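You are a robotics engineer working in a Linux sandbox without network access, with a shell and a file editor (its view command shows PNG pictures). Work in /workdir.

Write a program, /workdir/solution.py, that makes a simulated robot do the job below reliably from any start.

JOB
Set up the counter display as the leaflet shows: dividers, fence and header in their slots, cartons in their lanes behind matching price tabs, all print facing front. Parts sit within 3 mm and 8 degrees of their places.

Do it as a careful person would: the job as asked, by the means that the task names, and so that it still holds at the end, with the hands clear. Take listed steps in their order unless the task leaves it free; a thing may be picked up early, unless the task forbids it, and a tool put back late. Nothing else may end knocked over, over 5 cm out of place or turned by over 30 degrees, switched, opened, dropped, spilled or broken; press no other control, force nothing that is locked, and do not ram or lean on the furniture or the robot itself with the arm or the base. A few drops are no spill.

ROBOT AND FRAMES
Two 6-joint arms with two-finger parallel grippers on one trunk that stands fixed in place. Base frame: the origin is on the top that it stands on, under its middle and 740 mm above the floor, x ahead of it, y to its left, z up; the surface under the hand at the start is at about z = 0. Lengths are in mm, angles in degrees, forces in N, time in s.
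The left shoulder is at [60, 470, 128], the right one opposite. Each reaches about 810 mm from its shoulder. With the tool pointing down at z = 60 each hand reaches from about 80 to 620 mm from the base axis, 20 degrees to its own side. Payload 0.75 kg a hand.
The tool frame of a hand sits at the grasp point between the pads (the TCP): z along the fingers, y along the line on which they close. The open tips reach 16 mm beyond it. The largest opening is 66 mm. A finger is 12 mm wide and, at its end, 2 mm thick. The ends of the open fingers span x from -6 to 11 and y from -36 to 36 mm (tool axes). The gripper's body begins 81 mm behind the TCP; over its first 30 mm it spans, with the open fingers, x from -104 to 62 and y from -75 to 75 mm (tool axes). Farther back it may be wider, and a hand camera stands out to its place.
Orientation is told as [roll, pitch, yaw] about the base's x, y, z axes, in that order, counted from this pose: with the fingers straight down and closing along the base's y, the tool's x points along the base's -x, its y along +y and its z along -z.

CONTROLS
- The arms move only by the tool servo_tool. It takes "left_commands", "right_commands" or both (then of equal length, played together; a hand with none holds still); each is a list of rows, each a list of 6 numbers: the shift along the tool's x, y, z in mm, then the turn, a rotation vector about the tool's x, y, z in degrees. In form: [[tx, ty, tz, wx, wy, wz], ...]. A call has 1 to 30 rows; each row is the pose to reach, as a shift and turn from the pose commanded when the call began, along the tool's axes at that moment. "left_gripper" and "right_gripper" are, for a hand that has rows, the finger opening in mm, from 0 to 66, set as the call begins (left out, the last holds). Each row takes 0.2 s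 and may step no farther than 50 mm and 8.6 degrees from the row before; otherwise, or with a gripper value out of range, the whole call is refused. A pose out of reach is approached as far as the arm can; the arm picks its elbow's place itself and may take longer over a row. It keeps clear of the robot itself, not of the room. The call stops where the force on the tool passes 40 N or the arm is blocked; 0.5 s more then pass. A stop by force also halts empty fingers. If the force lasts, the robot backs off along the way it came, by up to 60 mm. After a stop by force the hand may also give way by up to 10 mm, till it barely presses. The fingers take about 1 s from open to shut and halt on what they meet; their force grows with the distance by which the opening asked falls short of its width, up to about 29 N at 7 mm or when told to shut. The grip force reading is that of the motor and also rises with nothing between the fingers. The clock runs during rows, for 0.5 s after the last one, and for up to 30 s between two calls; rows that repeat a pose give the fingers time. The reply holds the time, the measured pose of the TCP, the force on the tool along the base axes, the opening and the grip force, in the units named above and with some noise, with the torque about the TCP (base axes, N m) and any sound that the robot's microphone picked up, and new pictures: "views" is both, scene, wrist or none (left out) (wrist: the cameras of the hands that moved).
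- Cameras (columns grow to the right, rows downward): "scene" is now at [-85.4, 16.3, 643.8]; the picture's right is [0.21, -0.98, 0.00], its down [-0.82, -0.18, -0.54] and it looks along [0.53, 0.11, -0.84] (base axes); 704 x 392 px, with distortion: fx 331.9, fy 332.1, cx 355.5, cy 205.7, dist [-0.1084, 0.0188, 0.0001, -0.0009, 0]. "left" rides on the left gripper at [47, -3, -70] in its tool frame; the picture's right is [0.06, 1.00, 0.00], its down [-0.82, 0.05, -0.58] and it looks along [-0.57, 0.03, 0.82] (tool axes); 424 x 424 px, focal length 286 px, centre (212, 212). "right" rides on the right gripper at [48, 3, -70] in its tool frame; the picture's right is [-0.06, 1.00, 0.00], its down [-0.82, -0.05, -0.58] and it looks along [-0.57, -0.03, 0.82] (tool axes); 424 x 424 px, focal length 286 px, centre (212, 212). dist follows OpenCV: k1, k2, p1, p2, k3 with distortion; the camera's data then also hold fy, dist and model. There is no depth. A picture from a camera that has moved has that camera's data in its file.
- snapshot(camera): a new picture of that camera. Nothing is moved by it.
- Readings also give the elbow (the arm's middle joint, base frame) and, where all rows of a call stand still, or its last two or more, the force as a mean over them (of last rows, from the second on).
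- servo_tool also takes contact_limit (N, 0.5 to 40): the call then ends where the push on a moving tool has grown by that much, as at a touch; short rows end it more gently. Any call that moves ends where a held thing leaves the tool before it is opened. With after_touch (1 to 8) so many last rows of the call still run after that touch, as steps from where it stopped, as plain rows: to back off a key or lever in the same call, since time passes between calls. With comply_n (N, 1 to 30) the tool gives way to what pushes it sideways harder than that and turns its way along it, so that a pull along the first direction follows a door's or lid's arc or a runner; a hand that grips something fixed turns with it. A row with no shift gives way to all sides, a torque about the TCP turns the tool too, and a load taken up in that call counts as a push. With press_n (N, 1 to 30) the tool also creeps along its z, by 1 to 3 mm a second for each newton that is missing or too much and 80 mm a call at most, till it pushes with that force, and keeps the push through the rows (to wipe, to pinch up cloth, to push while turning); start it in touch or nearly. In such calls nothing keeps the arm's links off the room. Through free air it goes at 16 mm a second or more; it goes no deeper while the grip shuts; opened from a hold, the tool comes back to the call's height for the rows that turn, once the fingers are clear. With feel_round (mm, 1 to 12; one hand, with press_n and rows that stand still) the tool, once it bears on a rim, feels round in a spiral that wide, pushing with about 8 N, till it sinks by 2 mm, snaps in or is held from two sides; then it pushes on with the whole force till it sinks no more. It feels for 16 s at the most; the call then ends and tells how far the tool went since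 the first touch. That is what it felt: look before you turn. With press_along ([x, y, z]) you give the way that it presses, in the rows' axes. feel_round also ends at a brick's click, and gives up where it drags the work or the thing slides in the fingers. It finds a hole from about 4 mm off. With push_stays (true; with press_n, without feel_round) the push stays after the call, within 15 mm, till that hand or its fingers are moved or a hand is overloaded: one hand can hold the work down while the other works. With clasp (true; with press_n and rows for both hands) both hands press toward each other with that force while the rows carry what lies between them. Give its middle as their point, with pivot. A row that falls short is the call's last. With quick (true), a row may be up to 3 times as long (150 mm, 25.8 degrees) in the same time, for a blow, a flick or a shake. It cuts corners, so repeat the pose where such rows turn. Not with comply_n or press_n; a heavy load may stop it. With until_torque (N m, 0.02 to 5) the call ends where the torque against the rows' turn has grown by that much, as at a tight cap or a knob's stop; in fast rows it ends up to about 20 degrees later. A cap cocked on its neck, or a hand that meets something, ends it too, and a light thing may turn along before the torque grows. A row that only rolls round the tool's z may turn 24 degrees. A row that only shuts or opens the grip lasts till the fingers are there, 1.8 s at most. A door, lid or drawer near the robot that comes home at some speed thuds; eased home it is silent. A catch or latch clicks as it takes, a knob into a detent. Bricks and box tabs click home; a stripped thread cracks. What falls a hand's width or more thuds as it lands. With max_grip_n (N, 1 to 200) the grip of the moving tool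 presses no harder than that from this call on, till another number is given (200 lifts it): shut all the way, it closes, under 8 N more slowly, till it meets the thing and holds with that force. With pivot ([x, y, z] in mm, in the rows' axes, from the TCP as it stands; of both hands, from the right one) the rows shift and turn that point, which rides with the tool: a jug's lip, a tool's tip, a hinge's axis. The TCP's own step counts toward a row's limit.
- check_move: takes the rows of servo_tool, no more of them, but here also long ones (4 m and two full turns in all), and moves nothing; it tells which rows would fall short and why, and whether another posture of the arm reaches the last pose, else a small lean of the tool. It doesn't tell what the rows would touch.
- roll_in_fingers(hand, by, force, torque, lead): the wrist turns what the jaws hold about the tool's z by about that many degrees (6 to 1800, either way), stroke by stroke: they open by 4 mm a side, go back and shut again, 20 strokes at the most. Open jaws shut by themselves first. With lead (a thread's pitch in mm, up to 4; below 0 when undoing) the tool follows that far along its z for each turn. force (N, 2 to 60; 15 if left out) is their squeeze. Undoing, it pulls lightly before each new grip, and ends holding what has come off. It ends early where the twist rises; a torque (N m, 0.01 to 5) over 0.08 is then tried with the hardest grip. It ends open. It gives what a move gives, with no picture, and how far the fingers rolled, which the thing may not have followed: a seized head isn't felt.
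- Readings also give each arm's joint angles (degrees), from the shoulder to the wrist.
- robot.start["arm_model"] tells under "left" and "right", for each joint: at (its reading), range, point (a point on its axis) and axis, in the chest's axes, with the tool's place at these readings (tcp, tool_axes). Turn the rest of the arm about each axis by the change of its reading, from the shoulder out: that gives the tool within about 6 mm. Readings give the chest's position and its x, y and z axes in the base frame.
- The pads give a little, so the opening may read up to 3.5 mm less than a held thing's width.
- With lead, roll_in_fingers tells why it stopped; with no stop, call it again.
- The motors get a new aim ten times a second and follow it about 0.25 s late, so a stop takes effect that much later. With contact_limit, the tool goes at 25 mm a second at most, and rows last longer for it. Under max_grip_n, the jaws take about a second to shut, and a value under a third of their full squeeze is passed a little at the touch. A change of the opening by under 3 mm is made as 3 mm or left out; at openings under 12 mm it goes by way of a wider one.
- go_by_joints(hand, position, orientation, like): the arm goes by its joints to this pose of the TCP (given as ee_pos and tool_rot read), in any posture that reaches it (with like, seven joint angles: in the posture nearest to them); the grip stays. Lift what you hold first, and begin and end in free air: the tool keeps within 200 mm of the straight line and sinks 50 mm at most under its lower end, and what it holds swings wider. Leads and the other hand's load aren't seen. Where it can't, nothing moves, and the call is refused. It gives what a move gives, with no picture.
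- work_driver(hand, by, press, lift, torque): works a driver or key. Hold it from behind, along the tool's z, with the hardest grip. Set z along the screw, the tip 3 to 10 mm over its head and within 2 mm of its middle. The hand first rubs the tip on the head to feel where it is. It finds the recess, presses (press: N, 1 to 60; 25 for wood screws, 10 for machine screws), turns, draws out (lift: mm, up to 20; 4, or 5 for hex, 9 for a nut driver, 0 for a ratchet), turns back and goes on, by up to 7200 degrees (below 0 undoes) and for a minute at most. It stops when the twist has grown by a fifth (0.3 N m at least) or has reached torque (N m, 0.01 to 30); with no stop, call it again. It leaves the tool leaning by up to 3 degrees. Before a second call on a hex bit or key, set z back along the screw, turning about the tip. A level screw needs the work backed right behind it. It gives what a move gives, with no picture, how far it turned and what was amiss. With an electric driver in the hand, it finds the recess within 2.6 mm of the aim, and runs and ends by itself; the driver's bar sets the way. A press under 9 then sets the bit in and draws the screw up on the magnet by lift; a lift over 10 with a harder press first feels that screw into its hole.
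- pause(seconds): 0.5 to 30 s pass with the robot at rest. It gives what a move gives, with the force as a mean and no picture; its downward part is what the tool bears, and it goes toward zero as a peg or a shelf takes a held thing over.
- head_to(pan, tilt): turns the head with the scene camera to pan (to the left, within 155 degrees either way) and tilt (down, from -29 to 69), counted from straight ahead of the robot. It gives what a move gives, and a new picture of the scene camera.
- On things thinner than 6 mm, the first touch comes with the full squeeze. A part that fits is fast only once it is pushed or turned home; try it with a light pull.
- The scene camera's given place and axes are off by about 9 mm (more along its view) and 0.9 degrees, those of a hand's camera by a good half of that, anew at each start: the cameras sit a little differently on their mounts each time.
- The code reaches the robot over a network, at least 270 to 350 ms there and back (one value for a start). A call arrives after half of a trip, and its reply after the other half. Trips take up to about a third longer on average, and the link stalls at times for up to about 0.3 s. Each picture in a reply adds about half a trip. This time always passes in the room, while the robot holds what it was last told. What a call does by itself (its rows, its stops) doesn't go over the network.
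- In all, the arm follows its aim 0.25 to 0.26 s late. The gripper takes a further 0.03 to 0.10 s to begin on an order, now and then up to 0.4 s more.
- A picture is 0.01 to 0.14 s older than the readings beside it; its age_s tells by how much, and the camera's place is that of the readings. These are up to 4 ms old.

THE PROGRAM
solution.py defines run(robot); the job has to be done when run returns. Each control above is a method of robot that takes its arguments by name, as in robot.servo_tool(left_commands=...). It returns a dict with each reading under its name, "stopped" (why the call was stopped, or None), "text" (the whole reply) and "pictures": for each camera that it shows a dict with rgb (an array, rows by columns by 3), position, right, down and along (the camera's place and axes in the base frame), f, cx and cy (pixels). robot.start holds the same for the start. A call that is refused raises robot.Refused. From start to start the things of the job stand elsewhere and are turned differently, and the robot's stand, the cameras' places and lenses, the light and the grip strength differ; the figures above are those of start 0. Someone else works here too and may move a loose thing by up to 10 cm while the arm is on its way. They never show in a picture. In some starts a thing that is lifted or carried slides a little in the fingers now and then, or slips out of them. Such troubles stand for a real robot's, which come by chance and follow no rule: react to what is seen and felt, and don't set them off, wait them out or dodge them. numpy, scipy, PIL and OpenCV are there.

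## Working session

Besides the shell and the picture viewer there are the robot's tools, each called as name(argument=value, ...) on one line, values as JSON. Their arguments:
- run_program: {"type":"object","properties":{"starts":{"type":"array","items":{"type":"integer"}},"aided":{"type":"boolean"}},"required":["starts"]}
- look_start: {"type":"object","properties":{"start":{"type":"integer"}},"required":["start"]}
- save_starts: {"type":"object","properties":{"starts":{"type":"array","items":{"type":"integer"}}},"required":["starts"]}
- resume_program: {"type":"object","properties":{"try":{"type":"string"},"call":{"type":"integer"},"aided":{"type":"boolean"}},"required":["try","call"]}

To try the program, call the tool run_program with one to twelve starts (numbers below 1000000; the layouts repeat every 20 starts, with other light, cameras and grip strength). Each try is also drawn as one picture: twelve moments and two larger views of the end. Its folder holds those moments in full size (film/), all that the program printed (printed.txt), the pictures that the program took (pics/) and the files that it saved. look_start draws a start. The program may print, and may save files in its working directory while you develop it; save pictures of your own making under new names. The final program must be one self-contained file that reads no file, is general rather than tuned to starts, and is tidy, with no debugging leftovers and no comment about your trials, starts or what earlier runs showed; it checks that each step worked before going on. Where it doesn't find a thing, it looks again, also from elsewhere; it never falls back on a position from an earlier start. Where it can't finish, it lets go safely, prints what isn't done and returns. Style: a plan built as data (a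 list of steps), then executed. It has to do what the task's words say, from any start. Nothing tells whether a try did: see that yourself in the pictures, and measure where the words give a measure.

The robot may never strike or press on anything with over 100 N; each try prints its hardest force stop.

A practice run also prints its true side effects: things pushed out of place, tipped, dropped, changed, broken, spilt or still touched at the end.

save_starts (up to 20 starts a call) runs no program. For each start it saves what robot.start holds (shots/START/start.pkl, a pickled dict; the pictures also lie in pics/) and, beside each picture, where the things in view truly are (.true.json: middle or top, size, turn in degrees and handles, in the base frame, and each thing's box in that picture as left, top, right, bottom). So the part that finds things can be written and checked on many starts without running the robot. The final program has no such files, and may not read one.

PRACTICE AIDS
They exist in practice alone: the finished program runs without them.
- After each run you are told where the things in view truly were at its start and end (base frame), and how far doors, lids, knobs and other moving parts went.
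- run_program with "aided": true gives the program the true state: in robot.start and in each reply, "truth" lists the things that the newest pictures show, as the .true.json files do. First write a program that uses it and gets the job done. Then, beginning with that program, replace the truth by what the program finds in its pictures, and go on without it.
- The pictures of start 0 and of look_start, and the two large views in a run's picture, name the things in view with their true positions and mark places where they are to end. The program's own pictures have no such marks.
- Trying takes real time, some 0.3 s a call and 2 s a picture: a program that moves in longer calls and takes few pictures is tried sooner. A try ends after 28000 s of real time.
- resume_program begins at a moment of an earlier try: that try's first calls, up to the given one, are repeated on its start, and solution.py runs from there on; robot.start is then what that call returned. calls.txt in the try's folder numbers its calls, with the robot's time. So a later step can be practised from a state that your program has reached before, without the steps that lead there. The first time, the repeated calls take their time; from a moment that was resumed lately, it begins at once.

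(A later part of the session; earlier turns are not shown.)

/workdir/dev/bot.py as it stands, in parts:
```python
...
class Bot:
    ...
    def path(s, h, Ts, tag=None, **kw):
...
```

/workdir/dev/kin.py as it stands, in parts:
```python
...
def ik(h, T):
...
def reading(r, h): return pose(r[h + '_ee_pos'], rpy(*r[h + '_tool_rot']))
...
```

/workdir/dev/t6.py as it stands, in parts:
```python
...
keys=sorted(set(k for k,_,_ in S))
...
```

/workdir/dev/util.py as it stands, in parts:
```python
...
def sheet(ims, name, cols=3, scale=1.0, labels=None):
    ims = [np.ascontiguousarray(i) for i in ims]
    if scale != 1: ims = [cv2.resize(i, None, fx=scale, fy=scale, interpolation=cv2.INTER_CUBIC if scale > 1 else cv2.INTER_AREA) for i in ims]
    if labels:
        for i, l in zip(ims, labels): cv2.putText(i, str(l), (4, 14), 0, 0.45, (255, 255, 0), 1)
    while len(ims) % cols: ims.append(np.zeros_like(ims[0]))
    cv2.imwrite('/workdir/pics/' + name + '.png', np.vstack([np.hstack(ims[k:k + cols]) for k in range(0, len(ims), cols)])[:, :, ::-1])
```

View /workdir/start0/pics/000_scene.png

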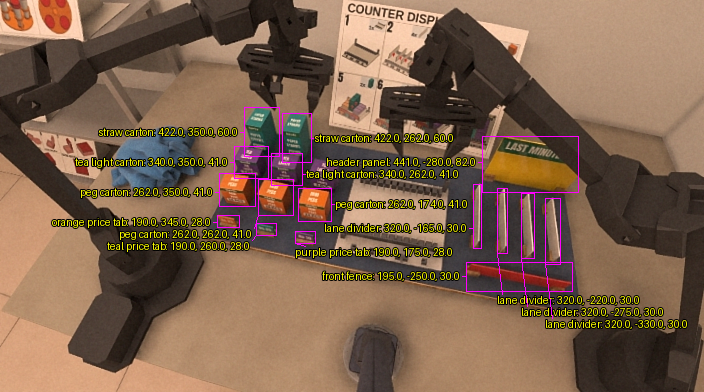

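```bash
cd /workdir; ls pics runs/003_start0/film runs/003_start0/pics | head -80; cat dev/t4.py dev/t5.py dev/t7.py; python -c "
import pickle
print({k:round(v,2) for k,v in pickle.load(open('dev/g1.pkl','rb')).items()})
L=pickle.load(open('runs/005_start21/log.pkl','rb'))
print(L[3][3].keys()); print(L[3][3]['text'])"
```

```text
pics:
a.png
b.png
c.png
e0.png
e1.png
e2.png
e3.png
e4.png
s.png
sc0.png
sc12.png
sc18.png
sc6.png

runs/003_start0/film:
00_0s.png
01_6s.png
02_8s.png
03_20s.png
04_26s.png
05_33s.png
06_39s.png
07_46s.png
08_52s.png
09_63s.png
10_70s.png
11_70s.png

runs/003_start0/pics:
000_left.json
000_left.png
000_right.json
000_right.png
000_scene.json
000_scene.png
004_scene.json
004_scene.png
005_right.json
005_right.png
006_right.json
006_right.png
008_right.json
008_right.png
009_right.json
009_right.png
010_right.json
010_right.png
012_right.json
012_right.png
013_right.json
013_right.png
014_right.json
014_right.png
016_right.json
016_right.png
017_right.json
017_right.png
018_right.json
018_right.png
020_right.json
020_right.png
021_right.json
021_right.png
022_right.json
022_right.png
024_right.json
024_right.png
025_right.json
025_right.png
026_right.json
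026_right.png
028_right.json
028_right.png
029_right.json
029_right.png
031_right.json
031_right.png
032_right.json
032_right.png
import sys; sys.path.insert(0,'dev')
from bot import *; from util import *; from geo import *
from ba import build
from scipy.optimize import least_squares
P=pickle.load(open('dev/poses1.pkl','rb')); Ls={r:pickle.load(open(f'runs/{r}_start0/log.pkl','rb')) for r in('003','004')}
g=pickle.load(open('dev/g1.pkl','rb')); W=build(g)
MOUNT={'right':pose([47.5,3,-69.8],rot([-26.93,-28.5,90.2])),'left':pose([47.1,-3,-69.8],rot([-28.17,-26.4,83.62]))}
def torque(h,q):
    T,ax,pt=frames(h,q); m=[(0.8,(pt[1]+pt[2])/2,2),(0.9,(pt[2]+pt[3])/2,4),(0.9,pt[3]+T[:3,2]*80,6)]
    t=np.zeros(6)
    for k,c,n in m: t[:n]+=(ax[:n]*np.cross(c-pt[:n],[0,0,-9.81*k/1000])).sum(1)
    return t
for h in('right','left'):
    D=[]
    for run,i,tag,hh,q,T in P:
        if hh!=h or q<0.62: continue
        r=Ls[run][i][3]; v=View(r['pictures'][h],T); v.free&=~dark_mask(v); v.f[:]=284.06
        _,_,H=fit_camera(v,W,[10]*3+[5]*3,None,reaches=(3,2,2))
        qq=ik(h,cam_pose(r['pictures'][h])@inv(MOUNT[h])); 
        D.append((run,i,tag,qq,(ik(h,Ls[run][i][2]) if run=='004' else qq),v.T,torque(h,qq)))
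    for variant in (0,1,2):
        def model(x,d):
            q=d[3]+x[:6]+x[12:18]*d[6]*(variant>0)
            B=twist(x[18:24]*(variant>1),SH[h])
            return B@fk(h,q)@pose(x[6:9],rot(x[9:12]))@MOUNT[h]
        def f(x):
            r=[untwist(model(x,d)@inv(d[5]),d[5][:3,3]+120*d[5][:3,2])*[1,1,1,3,3,3] for d in D]
            return np.r_[np.ravel(r),x*0.05]
        s=least_squares(f,np.zeros(24),loss='soft_l1')
        R=s.fun[:-24].reshape(-1,6)/[1,1,1,3,3,3]
        print(h,variant,'rms',R.std(0),s.x.reshape(4,6))
        if variant==1:
            for d,rr in zip(D,R):
                if d[2] in('step','base') or (d[2]=='rand' and h=='left'):
                    qt=ik(h,d[5]@inv(pose(s.x[6:9],rot(s.x[9:12]))@MOUNT[h]))
                    print('  ',d[1],d[2],rr,'joint res',qt-d[3]-s.x[:6]-s.x[12:18]*d[6],'lead',d[4]-d[3])
import sys; sys.path.insert(0,'dev')
from bot import *; from util import *; from geo import *
from scipy.optimize import least_squares
MOUNT={'right':pose([47.5,3,-69.8],rot([-26.93,-28.5,90.2])),'left':pose([47.1,-3,-69.8],rot([-28.17,-26.4,83.62]))}
S=[]
for s in range(20):
    d=pickle.load(open(f'shots/{s}/start.pkl','rb'))
    for h in('left','right'): S.append(((s,h),d['pictures'][h],d[h+'_finger_gap']))
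L=pickle.load(open('runs/004_start0/log.pkl','rb'))
for tag,h,c,r in L:
    if tag=='gap' and r[h+'_finger_gap']>10: S.append(((0,h),r['pictures'][h],r[h+'_finger_gap']))
for h in ('left','right'):
    M=np.array([untwist(inv(reading(d,h))@cam_pose(d['pictures'][h])@inv(MOUNT[h]),MOUNT[h][:3,3]) for d in [pickle.load(open(f'shots/{s}/start.pkl','rb')) for s in range(20)]])
    print(h,M.mean(0),M.std(0))
sheet([np.clip((p['rgb'][::-1,::-1]/255.)**0.6*255,0,255).astype(np.uint8) for k,p,g in S[:24]],'a',6,0.65,[k for k,p,g in S])
import sys; sys.path.insert(0,'dev')
from t6 import *
V=[View(p,MOUNT[k[1]]) for k,p,g in S]
x=np.array([-16.2,3.9,-1.8,-0.1,15.2,8,0.1,0,10,5,1.5]); M={k:np.zeros(6) for k in keys}
import itertools
def coarse(v,k,F,g):
    best=(-1e9,None); X,_=points(F,g); E=edges(v,F,g); gray=np.log(cv2.GaussianBlur(v.img.mean(2),(0,0),1.5)+10)
    grid=np.array(list(itertools.product(np.arange(-16,16.1,1),np.arange(-12,12.1,1),np.arange(-12,12.1,2))))
    uv=v.project(X[None,::2]-grid[:,None],MOUNT[k[1]])[0]; n=E['n'][::2]
    sc=np.clip(v.sample(uv+3*n,gray)-v.sample(uv-3*n,gray),-.3,0.4).sum((1,2))-20*np.clip(v.sample(uv-5*n,gray)-np.log(70),0,1).mean((1,2))
    return np.r_[grid[sc.argmax()],0,0,0]
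for k in keys:
    j=[i for i,s in enumerate(S) if s[0]==k][0]; M[k]=coarse(V[j],k,unpack(x),S[j][2])
for reach in(10,8,5,3,2,2):
    obs=[]
    for v,(k,p,g) in zip(V,S):
        v.T=mount(k,M[k]); E=edges(v,unpack(x),g); at,q=v.peaks(E,reach); i=(q*np.exp(-0.5*(at/reach/0.7)**2)).argmax(1); a=at[np.arange(len(i)),i]; qq=q[np.arange(len(i)),i]
        obs.append((E['uv']+a[:,None]*E['n'],E['n'],qq>0.3))
    def f(z):
        F=unpack(z[:11]); mm=z[11:].reshape(-1,6); r=[]
        for v,(k,p,g),(uv,n,ok) in zip(V,S,obs):
            e=(((v.project(points(F,g)[0],mount(k,mm[keys.index(k)]))[0]-uv)*n).sum(1)*ok)/0.5; c=max(1,reach/3); r.append(np.sign(e)*c*np.sqrt(np.log1p((e/c)**2)))
        return np.concatenate(r+[(mm/[5,5,5,.35,.35,.35]).ravel(),[z[7]/1,(z[10]-1.5)/1]])
    s=least_squares(f,np.r_[x,np.ravel([M[k] for k in keys])],max_nfev=8)
    x=s.x[:11]; M=dict(zip(keys,s.x[11:].reshape(-1,6))); r=s.fun[:len(S)*122].reshape(len(S),-1)*0.5
    print(reach,x,np.median(np.abs(r)))
A=np.array([M[k] for k in keys]); print(A.mean(0),A.std(0)); print(A[:2]); print(np.array([(np.abs(rr[o[2]])<0.7).sum() for rr,o in zip(r,obs)]))
print(r[40:].round(1)[[0,3,7],::3])

pickle.dump((x,M),open('dev/fing.pkl','wb')); print(A){'cx': np.float64(295.68), 'cy': np.float64(5.24), 'pz': np.float64(17.6), 'pf': np.float64(-112.32), 'pb': np.float64(91.9), 'pw': np.float64(107.91), 'ti': np.float64(61.26), 'to': np.float64(72.3), 'bo': np.float64(75.16), 'th': np.float64(13.64), 'bh': np.float64(13.87), 'pitch': np.float64(14.98), 'slot': np.float64(3.74), 'end': np.float64(91.96), 'fx': np.float64(-81.23), 'fh': np.float64(20.09), 'hx': np.float64(82.29), 'hh': np.float64(39.93), 'tx': np.float64(-103.3), 'tbh': np.float64(12.67), 'tpitch': np.float64(52.49), 'us': np.float64(1.99), 'uo':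 np.float64(4.7), 'fi': np.float64(92.9), 'fe': np.float64(98.81), 'fo': np.float64(102.39), 'hi': np.float64(92.97), 'he': np.float64(98.74), 'ho': np.float64(102.55), 'ci': np.float64(13.76), 'ce': np.float64(19.64), 'co': np.float64(23.28), 'b0': np.float64(152.27), 'b1': np.float64(467.88), 'b2': -370.0, 'b3': 400.0}
dict_keys(['stopped', 'text', 'time_s', 'left_ee_pos', 'left_tool_rot', 'left_ft_force', 'left_mean force', 'left_wrist_torque', 'left_finger_gap', 'left_grip_force', 'left_joint angles', 'left_elbow', 'right_ee_pos', 'right_tool_rot', 'right_ft_force', 'right_mean force', 'right_wrist_torque', 'right_finger_gap', 'right_grip_force', 'right_joint angles', 'right_elbow', "right joints allow a turn about the tool's z of", 'chest position', 'chest axes', 'head pan, tilt', 'pictures'])
time_s: 6.5
left_ee_pos: [198.8, 399.3, 298.8]
left_tool_rot: [-0.7, -0.1, 0.1]
left_ft_force: [1.2, 0.1, 1.5]
left_mean force: [1.24, -0.6, 1.5]
left_wrist_torque: [0.06, 0.02, 0.0]
left_finger_gap: 66.1
left_grip_force: 0.1
left_joint angles: [26.2, -36.5, 0.0, 108.3, 0.7, 107.9, 26.5]
left_elbow: [-57.1, 528.0, 405.0]
right_ee_pos: [280.3, -39.9, 125.1]
right_tool_rot: [0.5, -0.3, 0.3]
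right_ft_force: [0.9, 1.1, 1.6]
right_mean force: [0.37, 0.96, 1.41]
right_wrist_torque: [-0.08, 0.05, -0.01]
right_finger_gap: 66.1
right_grip_force: 0.0
right_joint angles: [62.9, 26.0, 0.0, 73.0, 0.0, 80.4, 62.5]
right_elbow: [143.8, -305.0, 372.0]
right joints allow a turn about the tool's z of: [110.0, -230.0]
chest position: [-0.1, 0.0, 128.0]
chest axes: [[1.0, 0.0, 0.0], [0.0, 1.0, 0.0], [0.0, 0.0, 1.0]]
head pan, tilt: [-4.7, 53.3]
```

View /workdir/runs/004_start0/film.png

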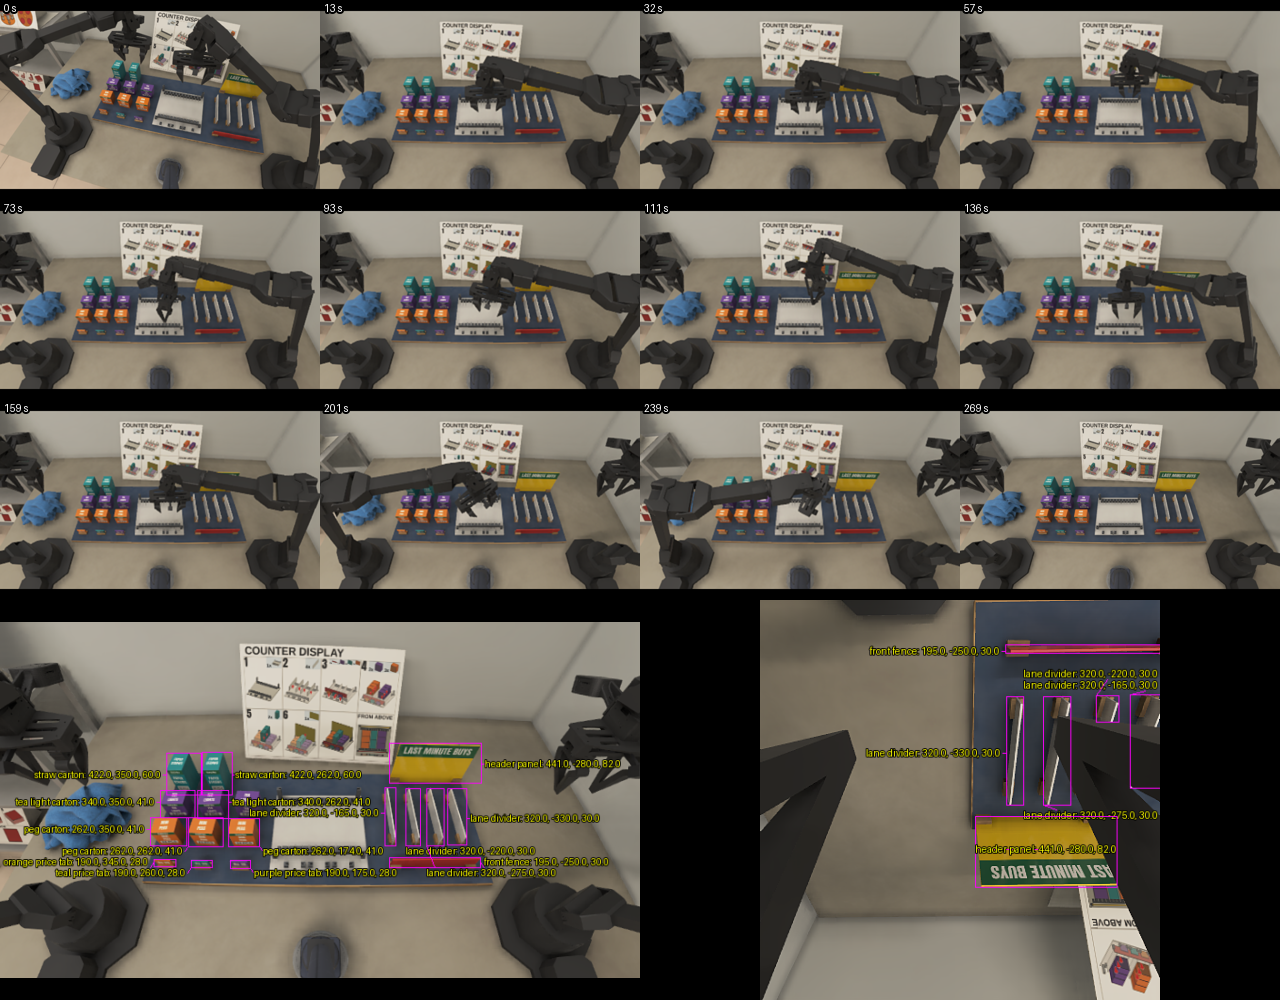

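```bash
cd /workdir; python -c "
import sys; sys.path.insert(0,'dev')
from bot import *; from util import *
L=pickle.load(open('runs/003_start0/log.pkl','rb'))
ims=[];lab=[]
for i,(tag,h,c,r) in enumerate(L):
    for k,p in r['pictures'].items():
        if k!='scene': ims.append(p['rgb'][::-1,::-1]); lab.append(f'{i} {tag}')
print(len(ims))
sheet(ims,'a',6,0.55,lab)
"
```

```text
25
```

View /workdir/pics/a.png

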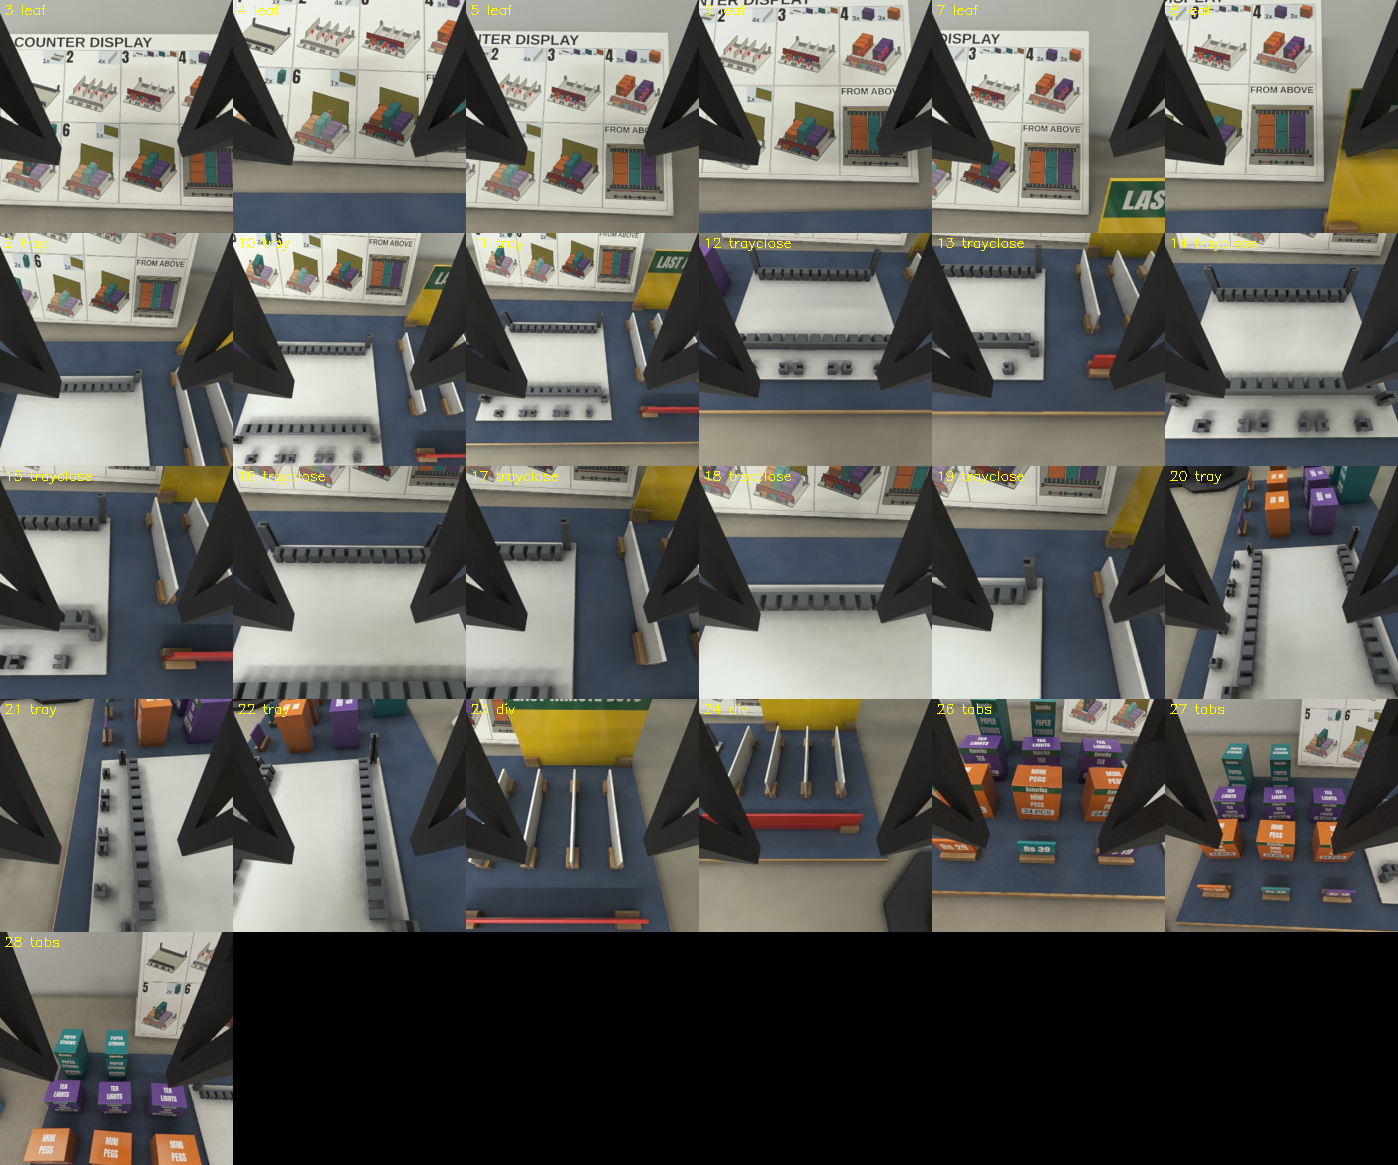

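```bash
cd /workdir; python -c "
import sys; sys.path.insert(0,'dev')
from bot import *; from util import *
L=pickle.load(open('runs/003_start0/log.pkl','rb'))
def im(i): return [p['rgb'][::-1,::-1] for k,p in L[i][3]['pictures'].items() if k!='scene'][0]
a=cv2.resize(im(8)[175:315,135:275],(700,700),interpolation=cv2.INTER_CUBIC)
b=cv2.resize(im(6)[180:320,245:385],(700,700),interpolation=cv2.INTER_CUBIC)
c=cv2.resize(im(23)[70:420,50:400],(700,700),interpolation=cv2.INTER_CUBIC)
d=cv2.resize(im(26)[70:420,20:370],(700,700),interpolation=cv2.INTER_CUBIC)
sheet([a,b,c,d],'a',2)
"
```

```text
(no output)
```

View /workdir/pics/a.png

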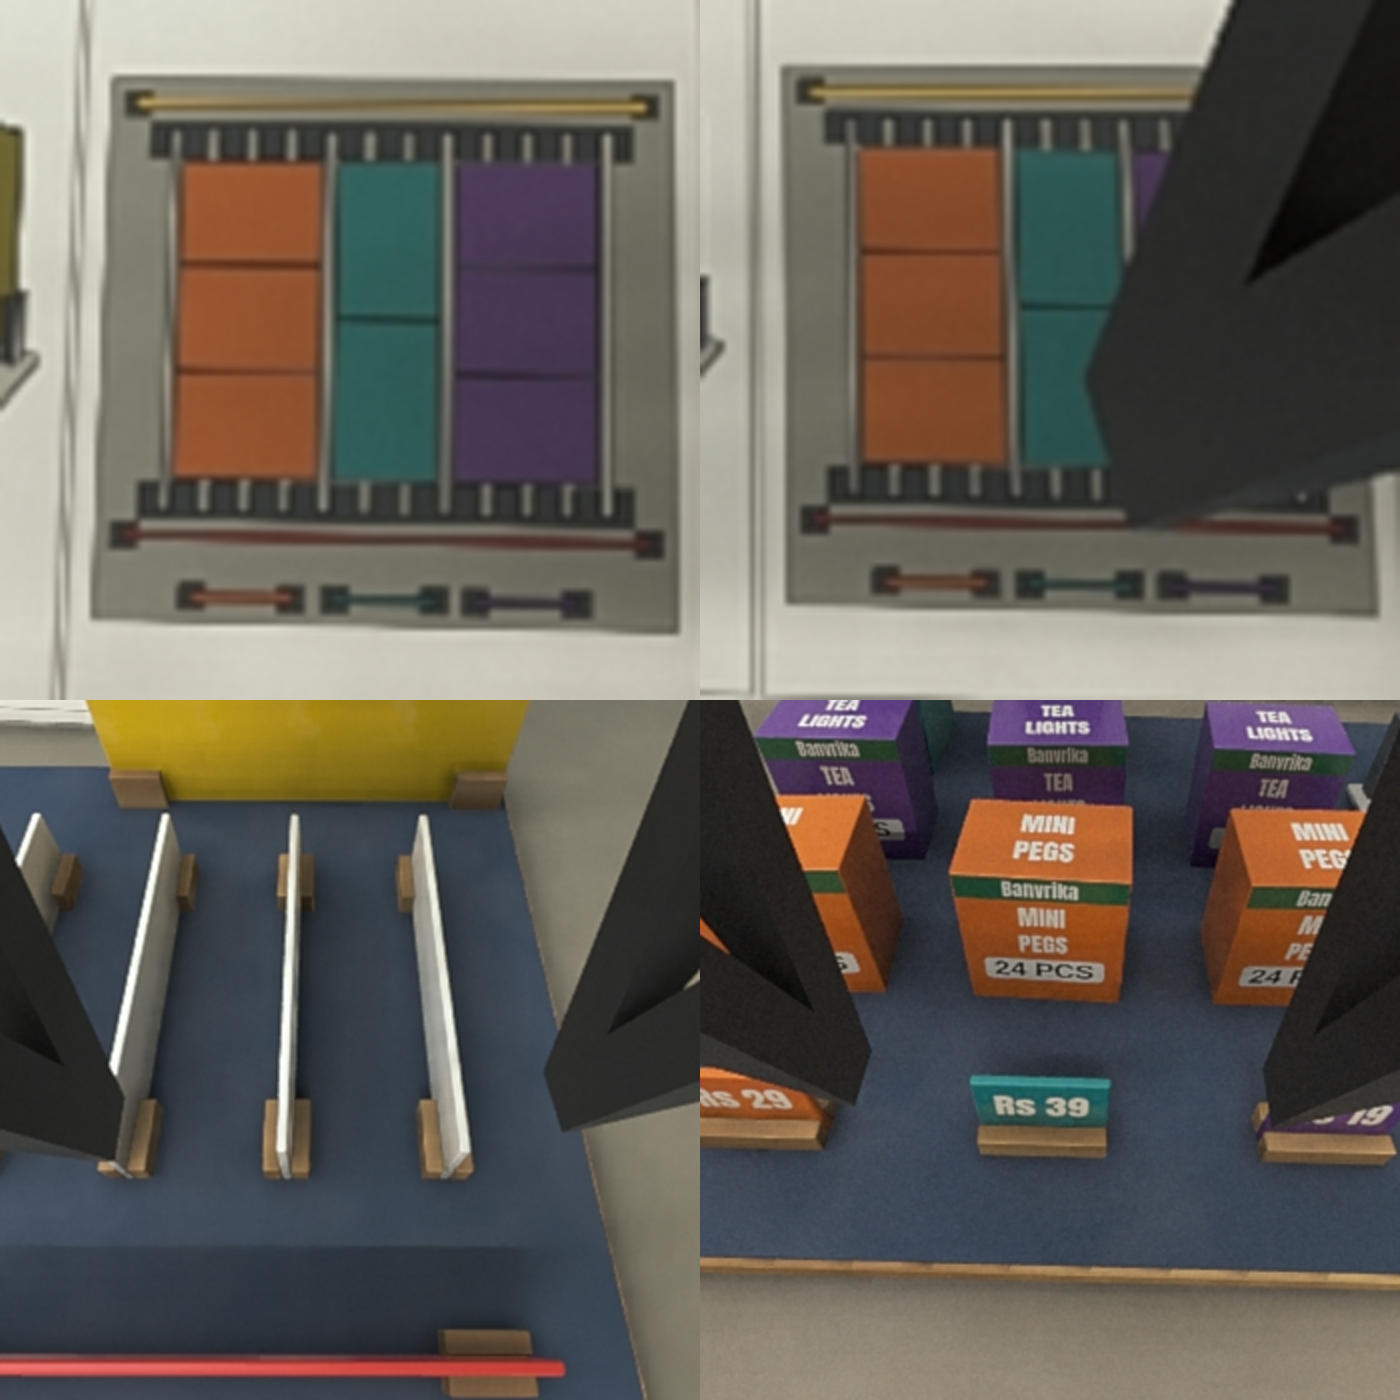

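```bash
cd /workdir; python -c "
import sys; sys.path.insert(0,'dev')
from bot import *
L=pickle.load(open('runs/005_start21/log.pkl','rb'))
for i,(tag,h,c,r) in enumerate(L):
    if h!='right' or i>70 and i<82: continue
    qc=ik(h,c); q=ik(h,reading(r,h)); 
    print(i,tag,round(r['time_s'],1),'cmd',(qc-ik(h,L[2][2])),'lead',qc-q, 'xyz',reading(r,h)[:3,3]-c[:3,3])
" | cut -c1-170 | awk 'NR<52 || NR>68'
```

```text
2 base 5.0 cmd [0. 0. 0. 0. 0. 0.] lead [ 0.04  0.6   0.08 -0.01 -0.01  0.34] xyz [0.4 0.2 5.5]
3 same 6.5 cmd [ 0.  0.  0. -0.  0.  0.] lead [ 0.01  0.55  0.08  0.04 -0.06  0.31] xyz [0.3 0.1 5.1]
4 same 8.0 cmd [ 0.  0.  0. -0.  0.  0.] lead [0.   0.49 0.05 0.04 0.04 0.3 ] xyz [0.3 0.3 4.4]
5 same 9.5 cmd [ 0.  0.  0. -0.  0.  0.] lead [-0.01  0.43  0.07  0.08 -0.01  0.27] xyz [0.3 0.2 4. ]
6 same 11.0 cmd [ 0.  0.  0. -0.  0.  0.] lead [ 0.02  0.44  0.01 -0.01  0.01  0.33] xyz [0.2 0.  3.7]
7 same 12.6 cmd [ 0.  0.  0. -0.  0.  0.] lead [ 0.03  0.44 -0.07 -0.01  0.07  0.33] xyz [ 0.2 -0.1  3.4]
8 same 14.1 cmd [ 0.  0.  0. -0.  0.  0.] lead [ 0.01  0.4  -0.02  0.04 -0.03  0.3 ] xyz [ 0.1 -0.2  3.3]
9 step 15.6 cmd [0.05 0.12 0.12 0.05 0.05 0.05] lead [ 0.07  0.52 -0.14  0.09  0.27  0.36] xyz [ 0.96 -0.03  3.63]
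10 step 17.1 cmd [0.1  0.24 0.24 0.1  0.1  0.1 ] lead [ 0.11  0.63 -0.07  0.05  0.33  0.02] xyz [1.41 0.34 4.95]
11 step 18.6 cmd [0.15 0.36 0.36 0.15 0.15 0.15] lead [ 0.17  0.57 -0.05  0.15  0.13  0.07] xyz [ 1.87 -0.57  4.47]
12 step 20.0 cmd [0.2  0.48 0.48 0.2  0.2  0.2 ] lead [ 0.22  0.65 -0.01  0.16  0.16  0.13] xyz [ 2.43 -0.48  5.38]
13 step 21.6 cmd [0.25 0.6  0.6  0.25 0.25 0.25] lead [ 0.19  0.49  0.08  0.21  0.08 -0.  ] xyz [ 2.39 -0.39  4.49]
14 step 23.0 cmd [0.3  0.72 0.72 0.3  0.3  0.3 ] lead [ 0.18  0.51  0.15  0.26  0.05 -0.01] xyz [ 2.56 -0.19  4.99]
15 step 24.5 cmd [0.35 0.84 0.84 0.35 0.35 0.35] lead [ 0.21  0.65 -0.05  0.17  0.23  0.05] xyz [ 2.42 -0.38  5.09]
16 step 26.1 cmd [0.4  0.96 0.96 0.4  0.4  0.4 ] lead [ 0.13  0.5  -0.03  0.27  0.11 -0.03] xyz [ 1.99 -0.57  3.98]
17 step 27.7 cmd [0.45 1.08 1.08 0.45 0.45 0.45] lead [ 0.07  0.56  0.1   0.22  0.16 -0.07] xyz [1.76 0.45 5.17]
18 step 29.2 cmd [0.5 1.2 1.2 0.5 0.5 0.5] lead [ 0.06  0.32  0.13  0.36  0.04 -0.09] xyz [ 1.93 -0.02  3.25]
19 step 30.7 cmd [0.55 1.32 1.32 0.55 0.55 0.55] lead [ 0.05  0.46  0.17  0.32  0.1  -0.09] xyz [1.91 0.51 4.63]
20 step 32.1 cmd [0.6  1.44 1.44 0.6  0.6  0.6 ] lead [ 0.12  0.5  -0.13  0.23  0.24  0.02] xyz [ 1.78 -0.35  3.5 ]
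21 step 33.6 cmd [0.65 1.56 1.56 0.65 0.65 0.65] lead [ 0.18  0.6  -0.13  0.19  0.39  0.1 ] xyz [ 2.36 -0.    4.27]
22 step 35.2 cmd [0.7  1.68 1.68 0.7  0.7  0.7 ] lead [ 0.13  0.34  0.11  0.27 -0.05 -0.04] xyz [ 2.04 -0.45  3.33]
23 step 36.6 cmd [0.75 1.8  1.8  0.75 0.75 0.75] lead [ 0.09  0.44  0.16  0.32  0.09 -0.07] xyz [2.22 0.31 4.38]
24 step 38.2 cmd [0.8  1.92 1.92 0.8  0.8  0.8 ] lead [ 0.16  0.58 -0.11  0.28  0.24  0.02] xyz [ 2.3  -0.43  4.13]
25 step 39.6 cmd [0.85 2.04 2.04 0.85 0.85 0.85] lead [ 0.06  0.69 -0.29  0.27  0.46 -0.06] xyz [ 1.58 -0.06  4.18]
26 step 41.1 cmd [0.9  2.16 2.16 0.9  0.9  0.9 ] lead [ 0.1   0.57 -0.12  0.27  0.13  0.01] xyz [ 1.66 -0.58  4.01]
27 step 42.6 cmd [0.95 2.28 2.28 0.95 0.95 0.95] lead [ 0.04  0.62  0.06  0.36  0.09 -0.05] xyz [1.85 0.2  5.35]
28 step 44.1 cmd [1.  2.4 2.4 1.  1.  1. ] lead [ 0.04  0.49  0.06  0.34 -0.06 -0.12] xyz [ 1.54 -0.31  4.28]
29 step 45.6 cmd [0.95 2.28 2.28 0.95 0.95 0.95] lead [-0.02  0.29 -0.05  0.33 -0.13 -0.19] xyz [ 0.65 -0.9   2.15]
30 step 47.0 cmd [0.9  2.16 2.16 0.9  0.9  0.9 ] lead [-0.08  0.1  -0.02  0.28 -0.27 -0.25] xyz [-0.14 -0.98  0.81]
31 step 48.5 cmd [0.85 2.04 2.04 0.85 0.85 0.85] lead [-0.12  0.05 -0.21  0.24 -0.08 -0.29] xyz [-0.72 -1.06 -0.62]
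32 step 50.0 cmd [0.8  1.92 1.92 0.8  0.8  0.8 ] lead [-0.15 -0.17 -0.01  0.2  -0.36 -0.23] xyz [-1.1  -1.03 -1.37]
33 step 51.5 cmd [0.75 1.8  1.8  0.75 0.75 0.75] lead [-0.2  -0.25 -0.15  0.21  0.15 -0.21] xyz [-0.98  0.11 -2.82]
34 step 53.0 cmd [0.7  1.68 1.68 0.7  0.7  0.7 ] lead [-0.15 -0.39 -0.19  0.16  0.04 -0.17] xyz [-1.06 -0.55 -4.17]
35 step 54.5 cmd [0.65 1.56 1.56 0.65 0.65 0.65] lead [-0.2  -0.45 -0.43  0.25  0.22 -0.24] xyz [-1.34 -1.   -5.83]
36 step 56.0 cmd [0.6  1.44 1.44 0.6  0.6  0.6 ] lead [-0.22 -0.51 -0.58  0.16  0.23 -0.26] xyz [-2.12 -1.35 -7.1 ]
37 step 57.5 cmd [0.55 1.32 1.32 0.55 0.55 0.55] lead [-0.3  -0.65 -0.44  0.3   0.04 -0.28] xyz [-2.29 -1.39 -7.57]
38 step 59.0 cmd [0.5 1.2 1.2 0.5 0.5 0.5] lead [-0.27 -0.77 -0.49  0.21  0.23 -0.25] xyz [-2.17 -1.02 -8.85]
39 step 60.5 cmd [0.45 1.08 1.08 0.45 0.45 0.45] lead [-0.22 -0.76 -0.75  0.12  0.27 -0.2 ] xyz [ -2.54  -1.95 -10.03]
40 step 62.0 cmd [0.4  0.96 0.96 0.4  0.4  0.4 ] lead [-0.26 -0.96 -0.62  0.17  0.1  -0.16] xyz [ -2.71  -1.97 -11.02]
41 step 63.5 cmd [0.35 0.84 0.84 0.35 0.35 0.35] lead [-0.18 -1.01 -0.51  0.04 -0.07 -0.07] xyz [ -2.58  -2.08 -10.91]
42 step 65.0 cmd [0.3  0.72 0.72 0.3  0.3  0.3 ] lead [-0.16 -1.07 -0.47 -0.   -0.12  0.05] xyz [ -2.54  -2.09 -11.21]
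43 step 66.5 cmd [0.25 0.6  0.6  0.25 0.25 0.25] lead [-0.19 -1.08 -0.62  0.31 -0.07 -0.06] xyz [ -2.01  -2.89 -12.11]
44 step 68.0 cmd [0.2  0.48 0.48 0.2  0.2  0.2 ] lead [-0.24 -0.98 -0.65  0.17 -0.03 -0.  ] xyz [ -2.77  -2.38 -11.42]
45 step 69.5 cmd [0.15 0.36 0.36 0.15 0.15 0.15] lead [-0.2  -0.99 -0.4   0.03  0.07 -0.05] xyz [ -2.23  -0.97 -10.33]
46 step 71.1 cmd [0.1  0.24 0.24 0.1  0.1  0.1 ] lead [-0.14 -0.94 -0.48 -0.02  0.03 -0.01] xyz [ -2.19  -1.46 -10.35]
47 step 72.6 cmd [0.05 0.12 0.12 0.05 0.05 0.05] lead [-0.16 -1.01 -0.49  0.2  -0.04  0.02] xyz [ -1.74  -2.03 -10.97]
48 step 74.2 cmd [ 0.  0. -0. -0.  0. -0.] lead [-0.24 -1.06 -0.27  0.19 -0.14 -0.07] xyz [ -2.1  -1.1 -10.3]
49 away 75.3 cmd [ 0.89  4.   -3.88 -0.   -0.11  0.89] lead [-0.07  0.87 -1.41  0.18  0.17  0.2 ] xyz [-2.27 -4.72  0.33]
50 dither 79.4 cmd [ 0.  0. -0.  0.  0.  0.] lead [ 0.03 -0.1   0.    0.23  0.1  -0.2 ] xyz [ 1.1 -0.2 -0.8]
51 away 80.5 cmd [-2.29  0.5  -0.22  0.   -0.28 -2.29] lead [-0.02  0.32 -0.09  0.22 -0.   -0.46] xyz [ 0.35 -0.57  2.27]
52 dither 84.6 cmd [ 0.  0. -0.  0.  0.  0.] lead [-0.35 -0.23 -0.21  0.32  0.04 -0.4 ] xyz [-2.   0.1 -3. ]
70 dither 131.2 cmd [ 0.  0. -0.  0.  0.  0.] lead [ 0.06 -0.14 -0.5   0.19  0.07 -0.07] xyz [ 0.1 -2.3 -3.8]
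82 down 160.2 cmd [0. 0. 0. 0. 0. 0.] lead [-0.15 -0.21  0.63  0.09 -0.15 -0.27] xyz [0.1 2.4 1.5]
83 away 161.7 cmd [ 0.   -0.59 -2.9   0.    3.49  0.  ] lead [-0.14 -0.79 -0.71  0.1   0.42 -0.25] xyz [ -1.4  -0.8 -10.3]
84 down 163.2 cmd [0. 0. 0. 0. 0. 0.] lead [-0.11 -0.22  0.61  0.04 -0.26 -0.22] xyz [0.1 1.9 1.3]
85 away 164.7 cmd [ 0.   -0.59 -2.9   0.    3.49  0.  ] lead [-0.11 -0.81 -0.41  0.1   0.14 -0.12] xyz [-1.  -0.7 -8.9]
86 down 166.2 cmd [0. 0. 0. 0. 0. 0.] lead [-0.05 -0.08  0.6   0.09 -0.02 -0.07] xyz [1.  2.3 2.4]
87 away 167.6 cmd [ 0.   -0.59 -2.9   0.    3.49  0.  ] lead [-0.04 -0.82 -0.56  0.1   0.3  -0.05] xyz [-0.5 -1.  -9.8]
88 down 169.2 cmd [0. 0. 0. 0. 0. 0.] lead [-0.01 -0.12  0.18  0.04  0.08 -0.02] xyz [ 0.5  0.9 -0.1]
89 away 170.7 cmd [ 0.   -0.59 -2.9   0.    3.49  0.  ] lead [ 0.01 -0.76 -0.54  0.01  0.41  0.01] xyz [-0.2 -0.7 -9.2]
90 down 172.2 cmd [0. 0. 0. 0. 0. 0.] lead [ 0.01 -0.08  0.39 -0.   -0.08  0.01] xyz [0.7 1.2 1.3]
91 away 173.6 cmd [ 0.   -0.59 -2.9   0.    3.49  0.  ] lead [-0.01 -0.76 -0.99  0.01  0.41 -0.1 ] xyz [ -1.2  -2.3 -11.5]
92 down 175.1 cmd [0. 0. 0. 0. 0. 0.] lead [ 0.01  0.03 -0.67  0.05  0.33 -0.1 ] xyz [-0.6 -1.7 -3.2]
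93 away 176.6 cmd [ 0.   -0.59 -2.9   0.    3.49  0.  ] lead [ 0.01 -0.56 -1.27  0.05  0.62 -0.09] xyz [ -1.1  -2.8 -11.3]
94 down 178.1 cmd [0. 0. 0. 0. 0. 0.] lead [-0.   -0.    0.04  0.05 -0.13 -0.11] xyz [ 0.  -0.3  0.2]
95 away 179.6 cmd [ 0.   -0.59 -2.9   0.    3.49  0.  ] lead [-0.01 -0.53 -1.47  0.01  0.66 -0.1 ] xyz [ -1.7  -3.3 -12.1]
96 down 181.1 cmd [0. 0. 0. 0. 0. 0.] lead [-0.03  0.11 -0.32  0.04  0.34 -0.14] xyz [-0.2 -0.1 -0.7]
97 away 182.7 cmd [ 0.   -0.59 -2.9   0.    3.49  0.  ] lead [-0.02 -0.54 -0.58  0.01  0.22 -0.11] xyz [-0.8 -1.3 -7.5]
98 down 184.2 cmd [0. 0. 0. 0. 0. 0.] lead [-0.01  0.09  0.58 -0.   -0.23 -0.11] xyz [0.7 1.6 3.8]
99 away 185.7 cmd [ 0.   -0.59 -2.9   0.    3.49  0.  ] lead [-0.   -0.52 -0.8   0.05  0.34 -0.11] xyz [-0.8 -1.9 -8.5]
100 down 187.2 cmd [0. 0. 0. 0. 0. 0.] lead [ 0.01  0.1   0.28 -0.05 -0.07 -0.08] xyz [0.4 0.9 2.3]
```

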